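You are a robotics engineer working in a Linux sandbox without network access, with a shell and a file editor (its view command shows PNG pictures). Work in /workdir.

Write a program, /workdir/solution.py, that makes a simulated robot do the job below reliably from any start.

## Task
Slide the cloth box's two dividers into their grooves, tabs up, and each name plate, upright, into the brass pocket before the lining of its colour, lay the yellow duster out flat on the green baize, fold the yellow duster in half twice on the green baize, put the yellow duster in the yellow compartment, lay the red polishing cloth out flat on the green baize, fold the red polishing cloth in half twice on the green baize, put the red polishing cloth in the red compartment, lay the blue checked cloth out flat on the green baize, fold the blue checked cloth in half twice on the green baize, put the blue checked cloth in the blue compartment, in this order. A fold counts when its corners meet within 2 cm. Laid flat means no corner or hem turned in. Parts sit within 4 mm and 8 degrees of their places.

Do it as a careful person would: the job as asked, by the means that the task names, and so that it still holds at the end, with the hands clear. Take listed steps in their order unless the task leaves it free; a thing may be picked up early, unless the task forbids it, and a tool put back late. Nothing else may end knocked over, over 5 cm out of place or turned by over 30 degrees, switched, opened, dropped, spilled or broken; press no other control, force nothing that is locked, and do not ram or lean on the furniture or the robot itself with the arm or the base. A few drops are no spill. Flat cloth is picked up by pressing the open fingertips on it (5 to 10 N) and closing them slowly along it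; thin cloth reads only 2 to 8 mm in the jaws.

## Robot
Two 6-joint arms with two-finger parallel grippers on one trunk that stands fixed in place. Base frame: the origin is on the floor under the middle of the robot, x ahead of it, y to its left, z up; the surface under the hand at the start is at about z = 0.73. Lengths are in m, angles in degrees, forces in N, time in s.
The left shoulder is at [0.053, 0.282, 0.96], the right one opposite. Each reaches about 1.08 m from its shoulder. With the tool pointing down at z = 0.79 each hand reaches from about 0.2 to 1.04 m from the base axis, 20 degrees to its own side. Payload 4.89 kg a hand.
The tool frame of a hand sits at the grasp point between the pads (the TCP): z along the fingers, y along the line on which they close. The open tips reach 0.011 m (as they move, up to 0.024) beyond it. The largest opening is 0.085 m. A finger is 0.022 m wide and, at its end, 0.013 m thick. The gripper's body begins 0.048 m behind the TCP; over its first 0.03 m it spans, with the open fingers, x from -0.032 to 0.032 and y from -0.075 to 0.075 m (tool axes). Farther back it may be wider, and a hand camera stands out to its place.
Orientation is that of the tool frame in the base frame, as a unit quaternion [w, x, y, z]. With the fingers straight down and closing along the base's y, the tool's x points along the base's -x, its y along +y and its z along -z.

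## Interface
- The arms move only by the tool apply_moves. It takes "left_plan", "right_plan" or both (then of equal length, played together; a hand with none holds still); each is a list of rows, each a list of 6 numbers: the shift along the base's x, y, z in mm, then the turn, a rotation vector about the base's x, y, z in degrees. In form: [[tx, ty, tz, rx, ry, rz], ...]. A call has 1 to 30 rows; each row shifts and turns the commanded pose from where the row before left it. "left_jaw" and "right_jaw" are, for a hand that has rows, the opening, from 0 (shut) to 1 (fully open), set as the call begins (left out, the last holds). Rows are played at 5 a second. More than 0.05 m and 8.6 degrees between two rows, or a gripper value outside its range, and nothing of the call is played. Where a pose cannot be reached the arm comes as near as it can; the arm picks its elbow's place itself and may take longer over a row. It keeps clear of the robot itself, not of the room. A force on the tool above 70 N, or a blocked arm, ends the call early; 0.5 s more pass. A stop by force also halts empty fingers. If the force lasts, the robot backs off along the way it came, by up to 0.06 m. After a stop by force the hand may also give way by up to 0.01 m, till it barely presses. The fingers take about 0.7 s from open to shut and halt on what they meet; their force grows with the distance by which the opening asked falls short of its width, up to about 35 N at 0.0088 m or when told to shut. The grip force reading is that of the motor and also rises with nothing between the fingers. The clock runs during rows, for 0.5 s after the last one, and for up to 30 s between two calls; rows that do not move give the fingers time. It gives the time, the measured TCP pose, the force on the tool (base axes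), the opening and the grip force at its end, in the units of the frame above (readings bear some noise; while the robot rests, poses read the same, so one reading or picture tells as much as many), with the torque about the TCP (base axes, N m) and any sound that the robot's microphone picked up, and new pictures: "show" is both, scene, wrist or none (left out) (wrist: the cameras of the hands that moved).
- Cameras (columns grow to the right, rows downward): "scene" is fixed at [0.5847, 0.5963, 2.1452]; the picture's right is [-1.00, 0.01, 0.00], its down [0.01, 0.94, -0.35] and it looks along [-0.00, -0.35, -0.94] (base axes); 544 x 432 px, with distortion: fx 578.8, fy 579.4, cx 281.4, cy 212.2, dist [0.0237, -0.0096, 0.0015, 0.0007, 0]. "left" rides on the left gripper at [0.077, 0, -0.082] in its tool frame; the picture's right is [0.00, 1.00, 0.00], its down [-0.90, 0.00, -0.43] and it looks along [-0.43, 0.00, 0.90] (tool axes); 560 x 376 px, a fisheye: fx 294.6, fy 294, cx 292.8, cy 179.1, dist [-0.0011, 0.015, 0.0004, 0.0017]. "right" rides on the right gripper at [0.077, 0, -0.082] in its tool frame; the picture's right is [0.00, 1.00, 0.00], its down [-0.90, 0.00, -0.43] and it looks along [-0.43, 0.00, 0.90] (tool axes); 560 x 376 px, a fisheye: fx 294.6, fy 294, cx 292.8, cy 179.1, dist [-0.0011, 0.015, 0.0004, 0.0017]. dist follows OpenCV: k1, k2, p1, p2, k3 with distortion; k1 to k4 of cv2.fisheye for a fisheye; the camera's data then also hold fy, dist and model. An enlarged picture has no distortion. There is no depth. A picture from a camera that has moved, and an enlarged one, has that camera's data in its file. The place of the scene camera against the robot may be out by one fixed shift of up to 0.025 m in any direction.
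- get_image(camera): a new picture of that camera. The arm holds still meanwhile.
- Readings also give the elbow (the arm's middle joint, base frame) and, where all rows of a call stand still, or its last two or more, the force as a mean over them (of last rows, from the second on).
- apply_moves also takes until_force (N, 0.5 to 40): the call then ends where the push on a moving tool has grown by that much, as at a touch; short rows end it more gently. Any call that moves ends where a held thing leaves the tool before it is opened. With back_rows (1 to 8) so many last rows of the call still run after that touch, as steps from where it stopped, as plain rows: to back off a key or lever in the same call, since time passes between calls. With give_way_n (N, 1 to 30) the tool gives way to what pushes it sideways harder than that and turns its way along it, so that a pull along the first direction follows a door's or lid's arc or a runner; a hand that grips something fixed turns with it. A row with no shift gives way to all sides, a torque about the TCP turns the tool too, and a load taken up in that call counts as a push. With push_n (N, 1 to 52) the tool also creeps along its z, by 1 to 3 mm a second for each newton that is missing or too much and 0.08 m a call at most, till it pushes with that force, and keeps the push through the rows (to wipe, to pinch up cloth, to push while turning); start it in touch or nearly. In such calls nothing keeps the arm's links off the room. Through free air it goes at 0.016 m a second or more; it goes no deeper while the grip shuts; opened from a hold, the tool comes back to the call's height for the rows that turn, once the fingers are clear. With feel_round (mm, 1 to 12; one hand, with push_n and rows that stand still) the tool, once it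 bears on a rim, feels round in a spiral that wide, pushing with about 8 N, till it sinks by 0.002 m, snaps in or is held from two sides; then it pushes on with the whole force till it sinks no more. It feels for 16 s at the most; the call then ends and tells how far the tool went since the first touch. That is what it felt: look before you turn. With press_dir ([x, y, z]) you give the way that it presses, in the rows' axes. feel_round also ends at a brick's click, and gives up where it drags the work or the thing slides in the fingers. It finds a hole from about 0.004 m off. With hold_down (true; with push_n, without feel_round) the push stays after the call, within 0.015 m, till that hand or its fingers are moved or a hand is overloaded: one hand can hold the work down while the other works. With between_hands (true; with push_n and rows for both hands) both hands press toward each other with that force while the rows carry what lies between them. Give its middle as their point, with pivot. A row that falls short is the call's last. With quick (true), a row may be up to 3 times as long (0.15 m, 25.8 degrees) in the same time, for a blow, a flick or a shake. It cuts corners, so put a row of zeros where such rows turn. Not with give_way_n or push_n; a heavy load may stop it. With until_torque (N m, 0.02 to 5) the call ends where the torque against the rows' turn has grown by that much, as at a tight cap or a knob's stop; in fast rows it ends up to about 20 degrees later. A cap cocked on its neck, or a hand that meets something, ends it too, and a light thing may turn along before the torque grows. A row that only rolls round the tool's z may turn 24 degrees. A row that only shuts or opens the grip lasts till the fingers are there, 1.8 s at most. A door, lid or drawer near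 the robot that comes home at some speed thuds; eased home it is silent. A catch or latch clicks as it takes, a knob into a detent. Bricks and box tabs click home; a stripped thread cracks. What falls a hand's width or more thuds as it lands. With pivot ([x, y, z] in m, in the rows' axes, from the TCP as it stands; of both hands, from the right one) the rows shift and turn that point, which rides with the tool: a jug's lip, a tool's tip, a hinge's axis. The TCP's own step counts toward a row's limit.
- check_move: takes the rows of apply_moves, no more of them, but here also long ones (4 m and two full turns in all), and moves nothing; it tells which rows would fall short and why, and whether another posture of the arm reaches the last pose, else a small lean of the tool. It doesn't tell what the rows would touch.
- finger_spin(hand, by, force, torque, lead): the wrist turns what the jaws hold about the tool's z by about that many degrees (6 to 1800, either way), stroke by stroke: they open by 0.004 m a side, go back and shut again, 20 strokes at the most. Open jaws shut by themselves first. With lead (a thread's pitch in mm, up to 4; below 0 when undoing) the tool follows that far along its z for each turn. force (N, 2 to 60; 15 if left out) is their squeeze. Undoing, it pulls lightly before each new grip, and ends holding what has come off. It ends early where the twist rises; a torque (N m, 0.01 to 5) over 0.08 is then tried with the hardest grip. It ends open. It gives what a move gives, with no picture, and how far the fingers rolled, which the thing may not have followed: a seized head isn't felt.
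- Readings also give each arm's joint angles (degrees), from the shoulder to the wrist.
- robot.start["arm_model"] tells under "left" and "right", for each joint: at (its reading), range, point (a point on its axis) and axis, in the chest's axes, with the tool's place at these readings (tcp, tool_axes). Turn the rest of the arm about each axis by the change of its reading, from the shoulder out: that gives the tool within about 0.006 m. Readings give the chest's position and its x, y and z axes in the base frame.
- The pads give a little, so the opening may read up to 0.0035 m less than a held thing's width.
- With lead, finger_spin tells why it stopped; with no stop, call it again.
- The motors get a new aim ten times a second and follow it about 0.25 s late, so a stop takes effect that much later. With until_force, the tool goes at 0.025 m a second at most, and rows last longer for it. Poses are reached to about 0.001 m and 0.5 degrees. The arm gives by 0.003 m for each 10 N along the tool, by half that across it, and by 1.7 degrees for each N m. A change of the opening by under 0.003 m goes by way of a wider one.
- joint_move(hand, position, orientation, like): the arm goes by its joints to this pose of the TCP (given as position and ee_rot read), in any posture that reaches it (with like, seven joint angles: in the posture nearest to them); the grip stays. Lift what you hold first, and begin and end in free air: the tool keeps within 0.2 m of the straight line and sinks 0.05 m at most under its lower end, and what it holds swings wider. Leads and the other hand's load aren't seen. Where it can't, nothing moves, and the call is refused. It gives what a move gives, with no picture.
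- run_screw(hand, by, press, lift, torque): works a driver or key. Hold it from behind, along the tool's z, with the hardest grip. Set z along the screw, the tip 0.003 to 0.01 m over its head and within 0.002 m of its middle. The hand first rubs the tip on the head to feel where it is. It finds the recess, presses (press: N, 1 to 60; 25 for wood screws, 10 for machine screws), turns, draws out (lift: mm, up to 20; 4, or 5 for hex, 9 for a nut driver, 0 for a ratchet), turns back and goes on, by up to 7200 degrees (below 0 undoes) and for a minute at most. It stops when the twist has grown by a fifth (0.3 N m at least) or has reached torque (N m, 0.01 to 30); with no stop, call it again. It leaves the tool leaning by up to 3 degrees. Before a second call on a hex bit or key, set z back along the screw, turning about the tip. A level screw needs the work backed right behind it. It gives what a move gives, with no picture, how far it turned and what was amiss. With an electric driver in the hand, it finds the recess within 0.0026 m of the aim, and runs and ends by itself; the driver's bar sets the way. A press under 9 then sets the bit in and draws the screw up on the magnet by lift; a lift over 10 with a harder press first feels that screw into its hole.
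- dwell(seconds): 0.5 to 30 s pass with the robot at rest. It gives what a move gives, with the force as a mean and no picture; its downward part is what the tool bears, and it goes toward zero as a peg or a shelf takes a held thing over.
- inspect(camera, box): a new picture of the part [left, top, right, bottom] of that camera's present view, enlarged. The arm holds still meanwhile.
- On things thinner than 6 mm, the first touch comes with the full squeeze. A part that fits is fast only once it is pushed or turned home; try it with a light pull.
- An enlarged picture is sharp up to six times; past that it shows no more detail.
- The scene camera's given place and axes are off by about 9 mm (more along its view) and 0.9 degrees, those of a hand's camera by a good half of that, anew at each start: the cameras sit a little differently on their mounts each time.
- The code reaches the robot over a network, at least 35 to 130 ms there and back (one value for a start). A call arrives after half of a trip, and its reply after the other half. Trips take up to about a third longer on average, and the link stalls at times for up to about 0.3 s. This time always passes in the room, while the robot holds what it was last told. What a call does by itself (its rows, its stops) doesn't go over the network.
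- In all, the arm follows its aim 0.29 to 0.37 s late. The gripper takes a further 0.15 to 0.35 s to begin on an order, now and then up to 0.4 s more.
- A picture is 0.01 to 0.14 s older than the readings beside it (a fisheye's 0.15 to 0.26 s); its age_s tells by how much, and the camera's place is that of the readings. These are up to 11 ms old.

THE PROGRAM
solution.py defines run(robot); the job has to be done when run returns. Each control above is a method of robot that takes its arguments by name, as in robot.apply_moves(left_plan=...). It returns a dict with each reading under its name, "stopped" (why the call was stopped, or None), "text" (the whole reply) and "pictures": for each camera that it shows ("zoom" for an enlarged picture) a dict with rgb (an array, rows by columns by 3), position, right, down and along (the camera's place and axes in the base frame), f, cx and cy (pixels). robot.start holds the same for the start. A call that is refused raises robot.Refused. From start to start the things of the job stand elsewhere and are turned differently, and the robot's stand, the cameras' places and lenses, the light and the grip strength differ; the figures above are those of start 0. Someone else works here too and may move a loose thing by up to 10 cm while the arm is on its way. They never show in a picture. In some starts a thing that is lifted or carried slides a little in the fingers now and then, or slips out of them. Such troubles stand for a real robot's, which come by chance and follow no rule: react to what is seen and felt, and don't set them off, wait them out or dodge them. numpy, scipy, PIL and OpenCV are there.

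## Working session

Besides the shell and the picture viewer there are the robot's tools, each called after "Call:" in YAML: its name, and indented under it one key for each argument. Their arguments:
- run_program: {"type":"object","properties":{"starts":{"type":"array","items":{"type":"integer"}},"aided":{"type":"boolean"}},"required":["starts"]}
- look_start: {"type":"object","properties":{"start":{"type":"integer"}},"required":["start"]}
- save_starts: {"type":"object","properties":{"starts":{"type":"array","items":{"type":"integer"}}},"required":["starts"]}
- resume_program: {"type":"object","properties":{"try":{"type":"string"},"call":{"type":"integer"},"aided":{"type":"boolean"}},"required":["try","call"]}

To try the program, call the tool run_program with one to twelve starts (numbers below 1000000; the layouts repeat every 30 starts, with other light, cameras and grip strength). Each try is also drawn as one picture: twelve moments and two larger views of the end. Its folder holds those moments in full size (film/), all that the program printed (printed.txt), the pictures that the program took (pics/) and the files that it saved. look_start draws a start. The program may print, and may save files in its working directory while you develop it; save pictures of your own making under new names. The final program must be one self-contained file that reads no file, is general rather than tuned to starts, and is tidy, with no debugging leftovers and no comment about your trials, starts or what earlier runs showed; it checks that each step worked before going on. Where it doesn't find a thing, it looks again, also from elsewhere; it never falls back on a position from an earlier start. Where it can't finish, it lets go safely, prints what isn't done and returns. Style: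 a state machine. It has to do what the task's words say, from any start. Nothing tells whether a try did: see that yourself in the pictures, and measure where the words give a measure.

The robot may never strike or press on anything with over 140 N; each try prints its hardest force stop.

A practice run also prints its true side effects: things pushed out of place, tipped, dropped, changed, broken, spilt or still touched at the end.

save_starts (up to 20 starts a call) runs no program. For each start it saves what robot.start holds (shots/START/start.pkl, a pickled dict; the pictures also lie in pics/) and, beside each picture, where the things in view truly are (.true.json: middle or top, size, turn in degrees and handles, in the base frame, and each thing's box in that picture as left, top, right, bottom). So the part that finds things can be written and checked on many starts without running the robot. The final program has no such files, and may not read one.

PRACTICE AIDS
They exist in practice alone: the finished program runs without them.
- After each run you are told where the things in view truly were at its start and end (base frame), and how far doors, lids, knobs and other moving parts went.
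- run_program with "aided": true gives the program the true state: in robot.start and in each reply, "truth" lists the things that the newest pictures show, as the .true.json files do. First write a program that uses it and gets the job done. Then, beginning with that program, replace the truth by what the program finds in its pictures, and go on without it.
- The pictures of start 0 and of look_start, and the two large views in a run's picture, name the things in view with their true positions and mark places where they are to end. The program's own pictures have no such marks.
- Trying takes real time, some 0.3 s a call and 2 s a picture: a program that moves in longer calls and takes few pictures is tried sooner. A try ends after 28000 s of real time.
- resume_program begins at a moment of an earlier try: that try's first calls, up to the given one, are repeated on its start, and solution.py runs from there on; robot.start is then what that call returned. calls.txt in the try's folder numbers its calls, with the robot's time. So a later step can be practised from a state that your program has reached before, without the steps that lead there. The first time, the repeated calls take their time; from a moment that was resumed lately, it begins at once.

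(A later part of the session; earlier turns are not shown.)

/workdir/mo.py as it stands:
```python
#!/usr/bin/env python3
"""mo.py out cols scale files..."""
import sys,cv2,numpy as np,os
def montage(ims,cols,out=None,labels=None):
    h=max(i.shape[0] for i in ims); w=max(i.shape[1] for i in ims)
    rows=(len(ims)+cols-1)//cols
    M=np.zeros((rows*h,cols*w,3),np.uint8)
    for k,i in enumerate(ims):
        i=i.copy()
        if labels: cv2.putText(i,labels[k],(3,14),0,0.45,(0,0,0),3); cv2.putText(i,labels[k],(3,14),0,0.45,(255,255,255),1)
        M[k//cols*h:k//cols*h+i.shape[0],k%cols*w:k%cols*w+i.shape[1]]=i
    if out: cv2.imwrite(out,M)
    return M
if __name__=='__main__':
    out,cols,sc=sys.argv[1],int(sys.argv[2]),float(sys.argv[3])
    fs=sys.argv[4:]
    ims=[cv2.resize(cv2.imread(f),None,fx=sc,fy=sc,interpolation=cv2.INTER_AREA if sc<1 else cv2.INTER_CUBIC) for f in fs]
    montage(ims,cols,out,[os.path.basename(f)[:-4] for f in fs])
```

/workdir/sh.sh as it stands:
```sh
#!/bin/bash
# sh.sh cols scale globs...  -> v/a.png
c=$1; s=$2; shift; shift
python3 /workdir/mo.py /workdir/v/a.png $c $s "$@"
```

Call:
run_program:
  starts: [0,1,2,3,4,5,6,7,8,19,26,9]
  aided: true

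```text
start 0: the program ran to its end; ended at 328 s after 228 calls; force stops 0; side effects: none; picture: runs/017_start0/film.png
truly, at the start (base frame, m): cloth box middle [0.885, -0.061, 0.755], turned -91.0 degrees; divider middle [0.816, -0.378, 0.768], turned -88.0 degrees; divider middle [0.818, -0.422, 0.768], turned -88.0 degrees; red name plate middle [0.58, -0.386, 0.766], turned -109.0 degrees; yellow name plate middle [0.625, -0.402, 0.766], turned -109.0 degrees; blue name plate middle [0.535, -0.37, 0.766], turned -109.0 degrees; yellow duster middle [0.57, 0.346, 0.747]; green baize top [0.618, 0.04, 0.73], turned -90.0 degrees; yellow compartment top [0.892, -0.061, 0.736], turned -91.0 degrees; red polishing cloth middle [0.835, 0.399, 0.746]; red compartment top [0.897, 0.115, 0.736], turned -91.0 degrees; blue checked cloth middle [0.592, -0.246, 0.744]; blue compartment top [0.888, -0.237, 0.736], turned -91.0 degrees; plate block middle [0.58, -0.386, 0.74], turned -109.0 degrees; slotted block middle [0.817, -0.4, 0.74], turned -88.0 degrees
truly, at the end (base frame, m): cloth box middle [0.885, -0.061, 0.755], turned -91.0 degrees; divider middle [0.816, -0.378, 0.768], turned -88.0 degrees; divider middle [0.818, -0.422, 0.768], turned -88.0 degrees; red name plate middle [0.58, -0.386, 0.766], turned -109.0 degrees; yellow name plate middle [0.625, -0.402, 0.766], turned -109.0 degrees; blue name plate middle [0.535, -0.37, 0.766], turned -109.0 degrees; yellow duster middle [0.881, -0.052, 0.756]; green baize top [0.618, 0.04, 0.73], turned -90.0 degrees; red polishing cloth middle [0.636, 0.022, 0.733]; red compartment top [0.897, 0.115, 0.736], turned -91.0 degrees; blue checked cloth middle [0.592, -0.246, 0.744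]; blue compartment top [0.888, -0.237, 0.736], turned -91.0 degrees
truly, parts that move: door lever turns from 0 (shut) to 40 (open) degrees: -0 at the start, -0 to -0 on the way, -0 at the end

start 1: the program ran to its end; ended at 440 s after 270 calls; force stops 0; side effects: none; picture: runs/017_start1/film.png
truly, at the start (base frame, m): cloth box middle [0.886, -0.194, 0.755], turned -89.0 degrees; divider middle [0.829, -0.519, 0.768], turned -82.0 degrees; divider middle [0.836, -0.562, 0.768], turned -82.0 degrees; red name plate middle [0.58, -0.53, 0.766], turned -99.0 degrees; yellow name plate middle [0.628, -0.538, 0.766], turned -99.0 degrees; blue name plate middle [0.533, -0.523, 0.766], turned -99.0 degrees; yellow duster middle [0.6, 0.272, 0.746]; green baize top [0.618, -0.11, 0.73], turned -90.0 degrees; yellow compartment top [0.893, -0.193, 0.736], turned -89.0 degrees; red polishing cloth middle [0.848, 0.239, 0.747]; red compartment top [0.89, -0.017, 0.736], turned -89.0 degrees; blue checked cloth middle [0.639, -0.41, 0.754]; blue compartment top [0.896, -0.369, 0.736], turned -89.0 degrees; plate block middle [0.58, -0.53, 0.74], turned -99.0 degrees
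truly, at the end (base frame, m): cloth box middle [0.886, -0.194, 0.755], turned -89.0 degrees; divider middle [0.829, -0.519, 0.768], turned -82.0 degrees; divider middle [0.836, -0.562, 0.768], turned -82.0 degrees; red name plate middle [0.58, -0.53, 0.766], turned -99.0 degrees; yellow name plate middle [0.628, -0.538, 0.766], turned -99.0 degrees; blue name plate middle [0.533, -0.523, 0.766], turned -99.0 degrees; yellow duster middle [0.6, 0.272, 0.746]; green baize top [0.618, -0.11, 0.73], turned -90.0 degrees; yellow compartment top [0.893, -0.193, 0.736], turned -89.0 degrees; red polishing cloth middle [0.883, -0.004, 0.758]; blue checked cloth middle [0.676, -0.11, 0.735]; blue compartment top [0.896, -0.369, 0.736], turned -89.0 degrees; slotted block middle [0.832, -0.541, 0.74], turned -82.0 degrees; plate block middle [0.58, -0.53, 0.74], turned -99.0 degrees
truly, parts that move: door lever turns from 0 (shut) to 40 (open) degrees: -0 at the start, -0 to -0 on the way, -0 at the end

start 2: the program ran to its end; ended at 493 s after 359 calls; force stops 0; side effects: none; picture: runs/017_start2/film.png
truly, at the start (base frame, m): cloth box middle [0.83, -0.139, 0.755], turned -88.0 degrees; divider middle [0.765, -0.483, 0.768], turned -87.0 degrees; divider middle [0.767, -0.527, 0.768], turned -87.0 degrees; red name plate middle [0.522, -0.473, 0.766], turned -104.0 degrees; yellow name plate middle [0.568, -0.485, 0.766], turned -104.0 degrees; blue name plate middle [0.475, -0.462, 0.766], turned -104.0 degrees; yellow duster middle [0.49, 0.344, 0.746]; green baize top [0.568, -0.06, 0.73], turned -90.0 degrees; yellow compartment top [0.837, -0.139, 0.736], turned -88.0 degrees; red polishing cloth middle [0.8, 0.322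, 0.746]; red compartment top [0.83, 0.037, 0.736], turned -88.0 degrees; blue checked cloth middle [0.563, -0.331, 0.746]; blue compartment top [0.845, -0.315, 0.736], turned -88.0 degrees; plate block middle [0.522, -0.473, 0.74], turned -104.0 degrees; slotted block middle [0.766, -0.505, 0.74], turned -87.0 degrees
truly, at the end (base frame, m): cloth box middle [0.83, -0.139, 0.755], turned -88.0 degrees; divider middle [0.765, -0.483, 0.768], turned -87.0 degrees; divider middle [0.767, -0.527, 0.768], turned -87.0 degrees; red name plate middle [0.522, -0.473, 0.766], turned -104.0 degrees; yellow name plate middle [0.568, -0.485, 0.766], turned -104.0 degrees; blue name plate middle [0.475, -0.462, 0.766], turned -104.0 degrees; yellow duster middle [0.615, -0.129, 0.736]; green baize top [0.568, -0.06, 0.73], turned -90.0 degrees; yellow compartment top [0.837, -0.139, 0.736], turned -88.0 degrees; red polishing cloth middle [0.8, 0.322, 0.746]; red compartment top [0.83, 0.037, 0.736], turned -88.0 degrees; blue checked cloth middle [0.848, -0.303, 0.757]; blue compartment top [0.845, -0.315, 0.736], turned -88.0 degrees; plate block middle [0.522, -0.473, 0.74], turned -104.0 degrees

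start 3: the program crashed; ended at 177 s after 106 calls; force stops 0; side effects: none; picture: runs/017_start3/film.png
truly, at the start (base frame, m): cloth box middle [0.737, 0.276, 0.755], turned -90.0 degrees; divider middle [0.615, -0.05, 0.768], turned -96.0 degrees; divider middle [0.611, -0.094, 0.768], turned -96.0 degrees; red name plate middle [0.41, -0.113, 0.766], turned -92.0 degrees; yellow name plate middle [0.458, -0.114, 0.766], turned -92.0 degrees; blue name plate middle [0.362, -0.111, 0.766], turned -92.0 degrees; yellow duster middle [0.438, 0.699, 0.744]; green baize top [0.467, 0.34, 0.73], turned -90.0 degrees; yellow compartment top [0.744, 0.276, 0.736], turned -90.0 degrees; red polishing cloth middle [0.695, 0.666, 0.749]; red compartment top [0.745, 0.452, 0.736], turned -90.0 degrees; blue checked cloth middle [0.478, 0.039, 0.749]; blue compartment top [0.744, 0.1, 0.736], turned -90.0 degrees; slotted block middle [0.613, -0.072, 0.74], turned -96.0 degrees; plate block middle [0.41, -0.113, 0.74], turned -92.0 degrees
truly, at the end (base frame, m): cloth box middle [0.737, 0.276, 0.755], turned -90.0 degrees; divider middle [0.615, -0.05, 0.768], turned -96.0 degrees; divider middle [0.611, -0.094, 0.768], turned -96.0 degrees; red name plate middle [0.41, -0.113, 0.766], turned -92.0 degrees; yellow name plate middle [0.458, -0.114, 0.766], turned -92.0 degrees; blue name plate middle [0.362, -0.111, 0.766], turned -92.0 degrees; yellow duster middle [0.469, 0.329, 0.733]; green baize top [0.467, 0.34, 0.73], turned -90.0 degrees; yellow compartment top [0.744, 0.276, 0.736], turned -90.0 degrees; red polishing cloth middle [0.695, 0.666, 0.749]; red compartment top [0.745, 0.452, 0.736], turned -90.0 degrees; blue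 checked cloth middle [0.478, 0.039, 0.749]; blue compartment top [0.744, 0.1, 0.736], turned -90.0 degrees; slotted block middle [0.613, -0.072, 0.74], turned -96.0 degrees
Traceback (most recent call last):
  File "solution.py", line 1452, in run
    if k==0: clear_away(cloth)
             ~~~~~~~~~~^^^^^^^
  File "solution.py", line 1433, in clear_away
    h=cloth.catch(cloth.look()); c=np.array([t['top'] for t in body.robot.start['truth'] if t['name']==cloth.colour+' compartment'][0])
  File "solution.py", line 1058, in catch
    r = body.stance(hand, at(point, table.level + 0.02), yaw).r
        ~~~~~~~~~~~^^^^^^^^^^^^^^^^^^^^^^^^^^^^^^^^^^^^^^^^^^
  File "solution.py", line 597, in stance
    raise Trouble(f"the {hand} hand cannot reach that place")
<run_path>.Trouble: the left hand cannot reach that place

start 4: the program ran to its end; ended at 550 s after 306 calls; force stops 1, the hardest at 70 N; side effects: none; picture: runs/017_start4/film.png
truly, at the start (base frame, m): cloth box middle [0.788, 0.026, 0.755], turned -91.0 degrees; divider middle [0.673, -0.308, 0.768], turned -101.0 degrees; divider middle [0.664, -0.351, 0.768], turned -101.0 degrees; red name plate middle [0.452, -0.309, 0.766], turned -79.0 degrees; yellow name plate middle [0.499, -0.3, 0.766], turned -79.0 degrees; blue name plate middle [0.405, -0.318, 0.766], turned -79.0 degrees; yellow duster middle [0.457, 0.5, 0.747]; green baize top [0.517, 0.09, 0.73], turned -90.0 degrees; yellow compartment top [0.794, 0.026, 0.736], turned -91.0 degrees; red polishing cloth middle [0.738, 0.412, 0.746]; red compartment top [0.796, 0.202, 0.736], turned -91.0 degrees; blue checked cloth middle [0.511, -0.19, 0.748]; blue compartment top [0.792, -0.15, 0.736], turned -91.0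 degrees; slotted block middle [0.668, -0.33, 0.74], turned -101.0 degrees; plate block middle [0.452, -0.309, 0.74], turned -79.0 degrees
truly, at the end (base frame, m): cloth box middle [0.788, 0.026, 0.755], turned -91.0 degrees; divider middle [0.673, -0.308, 0.768], turned -101.0 degrees; divider middle [0.664, -0.351, 0.768], turned -101.0 degrees; red name plate middle [0.452, -0.309, 0.766], turned -79.0 degrees; yellow name plate middle [0.499, -0.3, 0.766], turned -79.0 degrees; blue name plate middle [0.405, -0.318, 0.766], turned -79.0 degrees; yellow duster middle [0.457, 0.5, 0.747]; green baize top [0.517, 0.09, 0.73], turned -90.0 degrees; yellow compartment top [0.794, 0.026, 0.736], turned -91.0 degrees; red polishing cloth middle [0.786, 0.186, 0.759]; red compartment top [0.796, 0.202, 0.736], turned -91.0 degrees; blue checked cloth middle [0.523, 0.078, 0.732]; blue compartment top [0.792, -0.15, 0.736], turned -91.0 degrees; slotted block middle [0.668, -0.33, 0.74], turned -101.0 degrees; plate block middle [0.452, -0.309, 0.74], turned -79.0 degrees
truly, parts that move: door lever turns from 0 (shut) to 40 (open) degrees: -0 at the start, -0 to -0 on the way, -0 at the end

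start 5: the program ran to its end; ended at 441 s after 294 calls; force stops 0; side effects: none; picture: runs/017_start5/film.png
truly, at the start (base frame, m): cloth box middle [0.784, -0.007, 0.755], turned -91.0 degrees; divider middle [0.705, -0.34, 0.768], turned -92.0 degrees; divider middle [0.703, -0.384, 0.768], turned -92.0 degrees; red name plate middle [0.499, -0.309, 0.766], turned -89.0 degrees; yellow name plate middle [0.547, -0.308, 0.766], turned -89.0 degrees; blue name plate middle [0.451, -0.31, 0.766], turned -89.0 degrees; yellow duster middle [0.498, 0.48, 0.745]; green baize top [0.518, 0.09, 0.73], turned -90.0 degrees; yellow compartment top [0.791, -0.007, 0.736], turned -91.0 degrees; red polishing cloth middle [0.77, 0.473, 0.746]; red compartment top [0.795, 0.169, 0.736], turned -91.0 degrees; blue checked cloth middle [0.514, -0.196, 0.75]; blue compartment top [0.786, -0.183, 0.736], turned -91.0 degrees; plate block middle [0.499, -0.309, 0.74], turned -89.0 degrees; slotted block middle [0.704, -0.362, 0.74], turned -92.0 degrees; door lever middle [0.922, 0.811, 1.021], turned to -0.0 degrees (shut 0.0, open 40.0)
truly, at the end (base frame, m): cloth box middle [0.784, -0.007, 0.755], turned -91.0 degrees; divider middle [0.705, -0.34, 0.768], turned -92.0 degrees; divider middle [0.703, -0.384, 0.768], turned -92.0 degrees; red name plate middle [0.499, -0.309, 0.766], turned -89.0 degrees; yellow name plate middle [0.547, -0.308, 0.766], turned -89.0 degrees; blue name plate middle [0.451, -0.31, 0.766], turned -89.0 degrees; yellow duster middle [0.56, -0.001, 0.737]; green baize top [0.518, 0.09, 0.73], turned -90.0 degrees; yellow compartment top [0.791, -0.007, 0.736], turned -91.0 degrees; red polishing cloth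 middle [0.77, 0.473, 0.746]; red compartment top [0.795, 0.169, 0.736], turned -91.0 degrees; blue checked cloth middle [0.751, -0.171, 0.751]; blue compartment top [0.786, -0.183, 0.736], turned -91.0 degrees; plate block middle [0.499, -0.309, 0.74], turned -89.0 degrees
truly, parts that move: door lever turns from 0 (shut) to 40 (open) degrees: -0 at the start, -0 to -0 on the way, -0 at the end

start 6: the program ran to its end; ended at 425 s after 271 calls; force stops 1, the hardest at 84 N; side effects: none; picture: runs/017_start6/film.png
truly, at the start (base frame, m): cloth box middle [0.785, -0.162, 0.755], turned -90.0 degrees; divider middle [0.698, -0.485, 0.768], turned -84.0 degrees; divider middle [0.703, -0.529, 0.768], turned -84.0 degrees; red name plate middle [0.508, -0.443, 0.766], turned -92.0 degrees; yellow name plate middle [0.556, -0.444, 0.766], turned -92.0 degrees; blue name plate middle [0.462, -0.441, 0.766], turned -92.0 degrees; yellow duster middle [0.527, 0.243, 0.747]; green baize top [0.518, -0.06, 0.73], turned -90.0 degrees; yellow compartment top [0.792, -0.162, 0.736], turned -90.0 degrees; red polishing cloth middle [0.765, 0.269, 0.747]; red compartment top [0.794, 0.014, 0.736], turned -90.0 degrees; blue checked cloth middle [0.52, -0.344, 0.753]; blue compartment top [0.791, -0.338, 0.736], turned -90.0 degrees; plate block middle [0.508, -0.443, 0.74], turned -92.0 degrees; slotted block middle [0.701, -0.507, 0.74], turned -84.0 degrees
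truly, at the end (base frame, m): cloth box middle [0.785, -0.162, 0.755], turned -90.0 degrees; divider middle [0.698, -0.485, 0.768], turned -84.0 degrees; divider middle [0.703, -0.529, 0.768], turned -84.0 degrees; red name plate middle [0.508, -0.443, 0.766], turned -92.0 degrees; yellow name plate middle [0.556, -0.444, 0.766], turned -92.0 degrees; blue name plate middle [0.462, -0.441, 0.766], turned -92.0 degrees; yellow duster middle [0.779, -0.166, 0.747]; green baize top [0.518, -0.06, 0.73], turned -90.0 degrees; yellow compartment top [0.792, -0.162, 0.736], turned -90.0 degrees; red polishing cloth middle [0.489, -0.091, 0.738]; red compartment top [0.794, 0.014, 0.736], turned -90.0 degrees; blue checked cloth middle [0.52, -0.344, 0.753]; blue compartment top [0.791, -0.338, 0.736], turned -90.0 degrees; plate block middle [0.508, -0.443, 0.74], turned -92.0 degrees
truly, parts that move: door lever turns from 0 (shut) to 40 (open) degrees: -0 at the start, -0 to -0 on the way, -0 at the end

start 7: the program crashed; ended at 208 s after 147 calls; force stops 0; side effects: rouge cloth is still touched; picture: runs/017_start7/film.png
truly, at the start (base frame, m): cloth box middle [0.906, -0.059, 0.755], turned 91.0 degrees; divider middle [0.808, -0.385, 0.768], turned -91.0 degrees; divider middle [0.808, -0.429, 0.768], turned -91.0 degrees; red name plate middle [0.608, -0.37, 0.766], turned -94.0 degrees; yellow name plate middle [0.656, -0.374, 0.766], turned -94.0 degrees; blue name plate middle [0.56, -0.367, 0.766], turned -94.0 degrees; yellow duster middle [0.623, 0.388, 0.745]; green baize top [0.667, 0.04, 0.73], turned -90.0 degrees; yellow compartment top [0.899, -0.059, 0.736], turned 91.0 degrees; red polishing cloth middle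 [0.91, 0.385, 0.747]; red compartment top [0.904, -0.235, 0.736], turned 91.0 degrees; blue checked cloth middle [0.654, -0.219, 0.747]; blue compartment top [0.895, 0.117, 0.736], turned 91.0 degrees; plate block middle [0.608, -0.37, 0.74], turned -94.0 degrees; slotted block middle [0.808, -0.407, 0.74], turned -91.0 degrees
truly, at the end (base frame, m): cloth box middle [0.915, -0.056, 0.755], turned 93.0 degrees; divider middle [0.808, -0.385, 0.768], turned -91.0 degrees; divider middle [0.808, -0.429, 0.768], turned -91.0 degrees; red name plate middle [0.608, -0.37, 0.766], turned -94.0 degrees; yellow name plate middle [0.656, -0.374, 0.766], turned -94.0 degrees; blue name plate middle [0.56, -0.367, 0.766], turned -94.0 degrees; yellow duster middle [0.623, 0.388, 0.745]; green baize top [0.667, 0.04, 0.73], turned -90.0 degrees; yellow compartment top [0.909, -0.057, 0.736], turned 93.0 degrees; red polishing cloth middle [0.622, -0.027, 0.742]; red compartment top [0.918, -0.233, 0.736], turned 93.0 degrees; blue checked cloth middle [0.653, -0.219, 0.746]; blue compartment top [0.899, 0.119, 0.736], turned 93.0 degrees; plate block middle [0.608, -0.37, 0.74], turned -94.0 degrees; slotted block middle [0.808, -0.407, 0.74], turned -91.0 degrees
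truly, parts that move: door lever turns from 0 (shut) to 40 (open) degrees: -0 at the start, -0 to -0 on the way, -0 at the end
Traceback (most recent call last):
  File "solution.py", line 1452, in run
    if k==0: clear_away(cloth)
             ~~~~~~~~~~^^^^^^^
  File "solution.py", line 1434, in clear_away
    body.travel({h:[body.stance(h,at(body.pose(h).p,table.level+0.33),body.arms[h].yaw(body.pose(h))),body.stance(h,at(c,table.level+0.33)),body.stance(h,at(c,table.level+0.08))]})
                                                                                                                                            ~~~~~~~~~~~^^^^^^^^^^^^^^^^^^^^^^^^^^
  File "solution.py", line 597, in stance
    raise Trouble(f"the {hand} hand cannot reach that place")
<run_path>.Trouble: the left hand cannot reach that place

start 8: the program ran to its end; ended at 474 s after 320 calls; force stops 1, the hardest at 70 N; side effects: none; picture: runs/017_start8/film.png
truly, at the start (base frame, m): cloth box middle [0.783, 0.0, 0.755], turned -90.0 degrees; divider middle [0.656, -0.317, 0.768], turned -92.0 degrees; divider middle [0.654, -0.361, 0.768], turned -92.0 degrees; red name plate middle [0.458, -0.347, 0.766], turned -102.0 degrees; yellow name plate middle [0.505, -0.357, 0.766], turned -102.0 degrees; blue name plate middle [0.411, -0.337, 0.766], turned -102.0 degrees; yellow duster middle [0.481, 0.491, 0.748]; green baize top [0.518, 0.09, 0.73], turned -90.0 degrees; yellow compartment top [0.79, 0.0, 0.736], turned -90.0 degrees; red polishing cloth middle [0.741, 0.401, 0.746]; red compartment top [0.79, 0.176, 0.736], turned -90.0 degrees; blue checked cloth middle [0.541, -0.172, 0.748]; blue compartment top [0.79, -0.176, 0.736], turned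 -90.0 degrees; plate block middle [0.458, -0.347, 0.74], turned -102.0 degrees; slotted block middle [0.655, -0.339, 0.74], turned -92.0 degrees
truly, at the end (base frame, m): cloth box middle [0.783, 0.0, 0.755], turned -90.0 degrees; divider middle [0.656, -0.317, 0.768], turned -92.0 degrees; divider middle [0.654, -0.361, 0.768], turned -92.0 degrees; red name plate middle [0.458, -0.347, 0.766], turned -102.0 degrees; yellow name plate middle [0.505, -0.357, 0.766], turned -102.0 degrees; blue name plate middle [0.411, -0.337, 0.766], turned -102.0 degrees; yellow duster middle [0.5, 0.129, 0.736]; green baize top [0.518, 0.09, 0.73], turned -90.0 degrees; yellow compartment top [0.79, 0.0, 0.736], turned -90.0 degrees; red polishing cloth middle [0.741, 0.401, 0.746]; red compartment top [0.79, 0.176, 0.736], turned -90.0 degrees; blue checked cloth middle [0.802, -0.179, 0.751]; blue compartment top [0.79, -0.176, 0.736], turned -90.0 degrees; slotted block middle [0.655, -0.339, 0.74], turned -92.0 degrees; plate block middle [0.458, -0.347, 0.74], turned -102.0 degrees

start 19: the program ran to its end; ended at 435 s after 329 calls; force stops 0; side effects: none; picture: runs/017_start19/film.png
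truly, at the start (base frame, m): cloth box middle [0.93, -0.136, 0.755], turned -89.0 degrees; divider middle [0.881, -0.455, 0.768], turned -97.0 degrees; divider middle [0.875, -0.498, 0.768], turned -97.0 degrees; red name plate middle [0.632, -0.492, 0.766], turned -68.0 degrees; yellow name plate middle [0.677, -0.474, 0.766], turned -68.0 degrees; blue name plate middle [0.588, -0.51, 0.766], turned -68.0 degrees; yellow duster middle [0.639, 0.279, 0.748]; green baize top [0.668, -0.06, 0.73], turned -90.0 degrees; yellow compartment top [0.937, -0.136, 0.736], turned -89.0 degrees; red polishing cloth middle [0.909, 0.285, 0.746]; red compartment top [0.934, 0.04, 0.736], turned -89.0 degrees; blue checked cloth middle [0.696, -0.344, 0.745]; blue compartment top [0.941, -0.312, 0.736], turned -89.0 degrees; plate block middle [0.632, -0.492, 0.74], turned -68.0 degrees; slotted block middle [0.878, -0.476, 0.74], turned -97.0 degrees
truly, at the end (base frame, m): cloth box middle [0.93, -0.136, 0.755], turned -89.0 degrees; divider middle [0.881, -0.455, 0.768], turned -97.0 degrees; divider middle [0.875, -0.498, 0.768], turned -97.0 degrees; red name plate middle [0.632, -0.492, 0.766], turned -68.0 degrees; yellow name plate middle [0.677, -0.474, 0.766], turned -68.0 degrees; blue name plate middle [0.588, -0.51, 0.766], turned -68.0 degrees; yellow duster middle [0.639, 0.279, 0.748]; green baize top [0.668, -0.06, 0.73], turned -90.0 degrees; yellow compartment top [0.937, -0.136, 0.736], turned -89.0 degrees; red polishing cloth middle [0.945, 0.032, 0.759]; red compartment top [0.934, 0.04, 0.736], turned -89.0 degrees; blue checked cloth middle [0.713, -0.112, 0.736]; blue compartment top [0.941, -0.312, 0.736], turned -89.0 degrees; plate block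 middle [0.632, -0.492, 0.74], turned -68.0 degrees
truly, parts that move: door lever turns from 0 (shut) to 40 (open) degrees: -0 at the start, -0 to -0 on the way, -0 at the end

start 26: the program ran to its end; ended at 420 s after 313 calls; force stops 0; side effects: none; picture: runs/017_start26/film.png
truly, at the start (base frame, m): cloth box middle [0.828, -0.334, 0.755], turned -93.0 degrees; divider middle [0.751, -0.679, 0.768], turned -93.0 degrees; divider middle [0.748, -0.723, 0.768], turned -93.0 degrees; red name plate middle [0.523, -0.661, 0.766], turned -62.0 degrees; yellow name plate middle [0.566, -0.639, 0.766], turned -62.0 degrees; blue name plate middle [0.481, -0.683, 0.766], turned -62.0 degrees; yellow duster middle [0.501, 0.082, 0.745]; green baize top [0.568, -0.26, 0.73], turned -90.0 degrees; yellow compartment top [0.835, -0.334, 0.736], turned -93.0 degrees; red polishing cloth middle [0.797, 0.087, 0.744]; red compartment top [0.844, -0.159, 0.736], turned -93.0 degrees; blue checked cloth middle [0.578, -0.532, 0.748]; blue compartment top [0.826, -0.51, 0.736], turned -93.0 degrees; plate block middle [0.523, -0.661, 0.74], turned -62.0 degrees; slotted block middle [0.75, -0.701, 0.74], turned -93.0 degrees
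truly, at the end (base frame, m): cloth box middle [0.828, -0.334, 0.755], turned -93.0 degrees; divider middle [0.751, -0.679, 0.768], turned -93.0 degrees; divider middle [0.748, -0.723, 0.768], turned -93.0 degrees; red name plate middle [0.523, -0.661, 0.766], turned -62.0 degrees; yellow name plate middle [0.566, -0.639, 0.766], turned -62.0 degrees; blue name plate middle [0.481, -0.683, 0.766], turned -62.0 degrees; yellow duster middle [0.573, -0.355, 0.741]; green baize top [0.568, -0.26, 0.73], turned -90.0 degrees; yellow compartment top [0.835, -0.334, 0.736], turned -93.0 degrees; red polishing cloth middle [0.797, 0.087, 0.744]; red compartment top [0.844, -0.159, 0.736], turned -93.0 degrees; blue checked cloth middle [0.825, -0.514, 0.755]; blue compartment top [0.826, -0.51, 0.736], turned -93.0 degrees; plate block middle [0.523, -0.661, 0.74], turned -62.0 degrees

start 9: the program ran to its end; ended at 469 s after 311 calls; force stops 0; side effects: none; picture: runs/017_start9/film.png
truly, at the start (base frame, m): cloth box middle [0.844, -0.056, 0.755], turned -90.0 degrees; divider middle [0.742, -0.369, 0.768], turned -92.0 degrees; divider middle [0.74, -0.412, 0.768], turned -92.0 degrees; red name plate middle [0.495, -0.38, 0.766], turned -99.0 degrees; yellow name plate middle [0.542, -0.387, 0.766], turned -99.0 degrees; blue name plate middle [0.447, -0.372, 0.766], turned -99.0 degrees; yellow duster middle [0.547, 0.398, 0.745]; green baize top [0.567, 0.04, 0.73], turned -90.0 degrees; yellow compartment top [0.851, -0.056, 0.736], turned -90.0 degrees; red polishing cloth middle [0.809, 0.426, 0.747]; red compartment top [0.85, 0.12, 0.736], turned -90.0 degrees; blue checked cloth middle [0.559, -0.237, 0.747]; blue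 compartment top [0.851, -0.232, 0.736], turned -90.0 degrees; plate block middle [0.495, -0.38, 0.74], turned -99.0 degrees; slotted block middle [0.741, -0.39, 0.74], turned -92.0 degrees
truly, at the end (base frame, m): cloth box middle [0.844, -0.056, 0.755], turned -90.0 degrees; divider middle [0.742, -0.369, 0.768], turned -92.0 degrees; divider middle [0.74, -0.412, 0.768], turned -92.0 degrees; red name plate middle [0.495, -0.38, 0.766], turned -99.0 degrees; yellow name plate middle [0.542, -0.387, 0.766], turned -99.0 degrees; blue name plate middle [0.447, -0.372, 0.766], turned -99.0 degrees; yellow duster middle [0.83, -0.044, 0.755]; green baize top [0.567, 0.04, 0.73], turned -90.0 degrees; yellow compartment top [0.851, -0.056, 0.736], turned -90.0 degrees; red polishing cloth middle [0.568, -0.059, 0.738]; red compartment top [0.85, 0.12, 0.736], turned -90.0 degrees; blue checked cloth middle [0.559, -0.237, 0.746]; blue compartment top [0.851, -0.232, 0.736], turned -90.0 degrees; plate block middle [0.495, -0.38, 0.74], turned -99.0 degrees
truly, parts that move: door lever turns from 0 (shut) to 40 (open) degrees: -0 at the start, -0 to -0 on the way, -0 at the end
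```

```bash
cd /workdir; for d in runs/017_*; do echo "== $d $(tail -n1 $d/log.txt | cut -c1-20)"; grep -E "FLAT|VARIANT|fold1|fold2|kept moved|trouble|FAILED|hold " $d/log.txt | sed -E "s/hold ([a-z]+).*/\1/; s/\{'centre.*//; s/^\[[^]]*\] //; s/array//g" | tr '\n' ';' | cut -c1-1300; echo; done
```

```text
== runs/017_start0 [c228 t328 r761]   m
trouble the heap was not caught;hem;hem;trouble the cloth was not caught by both hands;hem;FLAT after 3;VARIANT yellow 0;kept moved [([-0.0025,  0.0007]), ([-0.006 , -0.0077])];fold1 yellow area 0.0369 sides [0.2679 0.119  0.2802 0.1306] stray 0.0089 [(96, 1), (92, 6), (90, 2), (91, 1)] ;kept moved [([ 0.0019, -0.0075]), ([0.0341, 0.0011])];fold2 yellow area 0.0181 sides [0.1218 0.1277 0.1134 0.1317] stray 0.019 [(89, 3), (116, 1), (128, 1), (96, 5)] ;span;skew;hem;trouble the cloth was not caught by both hands;hem;FLAT after 4;VARIANT red 30;FAILED the hem was not caught by both hands;

== runs/017_start1 [c270 t440 r1138]   
trouble the heap was not caught;skew;hem;FLAT after 2;VARIANT red 0;kept moved [([-0.0025,  0.0015]), ([ 0.0075, -0.0036])];fold1 red area 0.037 sides [0.274  0.123  0.2782 0.1131] stray 0.022 [(96, 0), (98, 1), (87, 0), (92, 1)] ;kept moved [([ 0.0018, -0.0197]), ([ 0.0116, -0.0158])];fold2 red area 0.0202 sides [0.116  0.1511 0.129  0.1493] stray 0.0126 [(119, 1), (106, 0), (93, 2), (93, 6)] ;skew;skew;span;skew;skew;skew;span;span;span;FAILED not flat;

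== runs/017_start19 [c329 t434 r1058] fo
span;skew;hem;FLAT after 3;VARIANT red 0;kept moved [([ 0.0008, -0.0067]), ([ 0.0015, -0.0081])];fold1 red area 0.0358 sides [0.2681 0.1193 0.2803 0.124 ] stray 0.0097 [(95, 1), (95, 1), (97, 0), (90, 4)] ;kept moved [([0.0101, 0.0036]), ([0.0195, 0.0051])];fold2 red area 0.0195 sides [0.1502 0.117  0.1394 0.1309] stray 0.0157 [(90, 3), (80, 1), (94, 7), (88, 2)] ;hem;hem;trouble the cloth was not caught by both hands;hem;trouble the cloth was not caught by both hands;hem;leg;leg;hem;trouble the cloth was not caught by both hands;hem;FLAT after 8;VARIANT blue 30;kept moved [([-0.0004, -0.0035]), ([-0.0018, -0.0023])];fold1 blue area 0.0351 sides [0.2621 0.1194 0.281  0.1243] stray 0.0131 [(91, 0), (86, 3), (119, 0), (114, 2)] ;kept moved [([0.0175, 0.0049]), ([0.0206, 0.0083])];fold2 blue area 0.0181 sides [0.1341 0.1248 0.1413 0.1282] stray 0.0098 [(90, 5), (87, 2), (87, 2), (90, 2)] ;

== runs/017_start2 [c359 t493 r1227] fo
leg;trouble the cloth was not caught by both hands;skew;hem;span;trouble the left hand did not get where it was sent;span;one;trouble the right hand cannot reach that place;one;hem;FLAT after 8;VARIANT blue 0;kept moved [None, ([0.004 , 0.0043])];fold1 blue area 0.039 sides [0.27   0.1257 0.2813 0.135 ] stray 0.0094 [(108, 0), (70, 6), (94, 0), (87, 5)] ;kept moved [([ 0.0152, -0.0129]), ([ 0.0272, -0.0029])];fold2 blue area 0.0222 sides [0.1431 0.1277 0.1272 0.1672] stray 0.0096 [(95, 1), (91, 3), (116, 6), (90, 5)] ;skew;span;one;skew;hem;hem;FLAT after 6;VARIANT yellow 30;kept moved [None, ([-0.0056, -0.0091])];fold1 yellow area 0.0399 sides [0.2684 0.129  0.2823 0.1301] stray 0.0125 [(106, 3), (91, 4), (90, 2), (87, 2)] ;kept moved [([0.0093, 0.0014]), ([0.0103, 0.0083])];fold2 yellow area 0.0213 sides [0.1374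 0.134  0.1411 0.1491] stray 0.0075 [(96, 2), (87, 8), (90, 4), (91, 3)] ;

== runs/017_start26 [c313 t419 r1105] fo
leg;skew;hem;leg;skew;hem;FLAT after 6;VARIANT blue 0;kept moved [([ 0.0005, -0.0009]), None];fold1 blue area 0.0365 sides [0.2741 0.101  0.278  0.1081] stray 0.0247 [None, (104, 2), (97, 1), (82, 6)] ;kept moved [([ 0.0106, -0.009 ]), ([ 0.0233, -0.0059])];fold2 blue area 0.0209 sides [0.1261 0.1355 0.1254 0.1598] stray 0.0131 [(82, 1), (146, 0), (148, 0), (90, 3)] ;hem;trouble the left hand did not get where it was sent;hem;hem;FLAT after 3;VARIANT yellow 30;kept moved [([ 0.0013, -0.0077]), ([ 0.003, -0.001])];fold1 yellow area 0.0361 sides [0.2709 0.104  0.2761 0.1071] stray 0.0208 [(132, 0), (48, 0), (114, 1), (90, 3)] ;kept moved [([ 0.009, -0.015]), ([ 0.0253, -0.0089])];fold2 yellow area 0.0206 sides [0.1293 0.1353 0.1246 0.1381] stray 0.0215 [(89, 5), (93, 2), (107, 2), None] ;

== runs/017_start3 [c106 t177 r459]   l
trouble the heap was not caught;skew;skew;hem;hem;trouble the cloth was not caught by both hands;hem;FLAT after 5;VARIANT yellow 30;FAILED the hem was not caught by both hands;

== runs/017_start4 [c306 t550 r1257]   
skew;span;leg;trouble the cloth did not come taut between the hands;skew;skew;skew;hem;hem;FLAT after 8;VARIANT red 30;kept moved [([ 0.001 , -0.0034]), ([0.009, 0.013])];FAILED the right hand did not get where it was sent;span;hem;trouble the cloth did not come taut between the hands;leg;hem;trouble the cloth was not caught by both hands;hem;hem;skew;span;hem;FAILED not flat;

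== runs/017_start5 [c294 t441 r1046] fo
one;one;skew;hem;hem;hem;hem;one;skew;FAILED not flat;skew;hem;FLAT after 2;VARIANT yellow 0;kept moved [None, ([-0.0038, -0.0054])];fold1 yellow area 0.0374 sides [0.2647 0.1243 0.2797 0.1332] stray 0.008 [(93, 1), (93, 3), (88, 2), (89, 3)] ;kept moved [([ 0.014, -0.002]), ([0.0161, 0.0035])];fold2 yellow area 0.0196 sides [0.135  0.1332 0.1347 0.1352] stray 0.0084 [(97, 1), (135, 0), (92, 3), (91, 4)] ;

== runs/017_start6 [c271 t425 r941] fol
trouble the heap was not caught;hem;hem;FLAT after 2;VARIANT yellow 0;FAILED the hem was not caught by both hands;trouble the left hand did not get where it was sent;trouble the left hand did not get where it was sent;skew;hem;trouble the left hand did not get where it was sent;hem;span;leg;FLAT after 5;VARIANT red 30;kept moved [([-0.0004, -0.0052]), ([ 0.0035, -0.005 ])];fold1 red area 0.0355 sides [0.2801 0.1271 0.2775 0.101 ] stray 0.0138 [(136, 0), (87, 4), (90, 2), (95, 0)] ;kept moved [([0.0058, 0.0041]), None];fold2 red area 0.0213 sides [0.1642 0.1334 0.1468 0.133 ] stray 0.0083 [(87, 1), (88, 3), (91, 1), (98, 1)] ;

== runs/017_start7 [c147 t208 r468]   m
leg;trouble the cloth was not caught by both hands;skew;hem;trouble the cloth was not caught by both hands;hem;trouble the left hand did not get where it was sent;FLAT after 4;VARIANT red 0;kept moved [([-0.0005, -0.0028]), ([-0.0009, -0.0012])];fold1 red area 0.0339 sides [0.2718 0.1256 0.2724 0.1095] stray 0.0112 [(107, 1), (80, 2), (94, 0), (77, 6)] ;FAILED the hem was not caught by both hands;

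== runs/017_start8 [c320 t474 r1215]   
one;one;span;skew;hem;FLAT after 5;VARIANT blue 0;kept moved [([-0.0036,  0.0059]), ([-0.002, -0.003])];fold1 blue area 0.0318 sides [0.279 0.096 0.275 0.101] stray 0.017 [(154, 0), None, (97, 2), (86, 2)] ;kept moved [([-0.0029, -0.0094]), ([0.0128, 0.0074])];fold2 blue area 0.0162 sides [0.1304 0.1163 0.1218 0.1123] stray 0.011 [(86, 7), (120, 0), (115, 0), (101, 2)] ;skew;skew;skew;skew;one;leg;trouble the cloth was not caught by both hands;leg;trouble the cloth was not caught by both hands;skew;leg;FAILED not flat;

== runs/017_start9 [c311 t468 r1047] fo
leg;trouble the cloth was not caught by both hands;leg;trouble the left hand did not get where it was sent;one;skew;hem;FLAT after 5;VARIANT yellow 30;FAILED the hem was not caught by both hands;leg;hem;trouble the left hand did not get where it was sent;hem;skew;leg;hem;hem;FLAT after 7;VARIANT red 0;kept moved [([-0.0029, -0.0004]), ([ 0.001 , -0.0015])];fold1 red area 0.0377 sides [0.2502 0.1491 0.2731 0.1311] stray 0.0127 [(98, 1), (82, 3), (90, 3), (88, 2)] ;kept moved [([ 0.0169, -0.0211]), None];fold2 red area 0.0222 sides [0.1203 0.1493 0.1359 0.173 ] stray 0.0276 [(11, 0), (109, 1), (90, 2), (98, 4)] ;
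```

```bash
cd /workdir; ./sh.sh 7 1 runs/017_start5/dbg/*_a0*.jpg runs/017_start5/dbg/*_c1.jpg runs/017_start19/dbg/*_a0*.jpg $(ls runs/017_start19/dbg/*_c1.jpg | head -1) runs/017_start19/dbg/*_a30*.jpg $(ls runs/017_start19/dbg/*_c1.jpg | tail -1); grep -B6 "FAILED the hem" runs/017_start6/log.txt runs/017_start0/log.txt | cut -d: -f2- | sed 's/runs.017_start..log.txt-//' | cut -c1-200
```

```text
[c81 t137 r266]   mv  L4 [0.6267 0.0677 0.7547] F[-0.6, 0.2, 9.5] w33.0 R4 [0.3948 0.0512 0.7551] F[-0.4, -0.4, 1.4] w32.9  
 7} 
 7} 
 7} 
 7} 
[c86 t146 r284]   mv  L1 [0.6282 0.0517 0.7562] F[-0.21, 0.31, 0.75] w29.9 R1 [0.3958 0.036  0.7561] F[0.15, 0.13, 0.38] w29.6  
[c86 t146 r284] FAILED the hem was not caught by both hands
--
 True} 
[c222 t318 r745]   mv  L4 [0.7474 0.1598 0.7555] F[-1.5, -0.2, 7.6] w33.2 R4 [0.5118 0.1343 0.7549] F[-0.1, 0.4, 3.9] w32.8  
 7} 
 7} 
 7} 
[c226 t326 r758]   mv  L1 [0.7491 0.1441 0.7567] F[-0.05, 0.23, 0.45] w30.1 R1 [0.5138 0.1185 0.7561] F[-0.22, 0.04, 0.49] w29.5  
[c226 t326 r758] FAILED the hem was not caught by both hands
```

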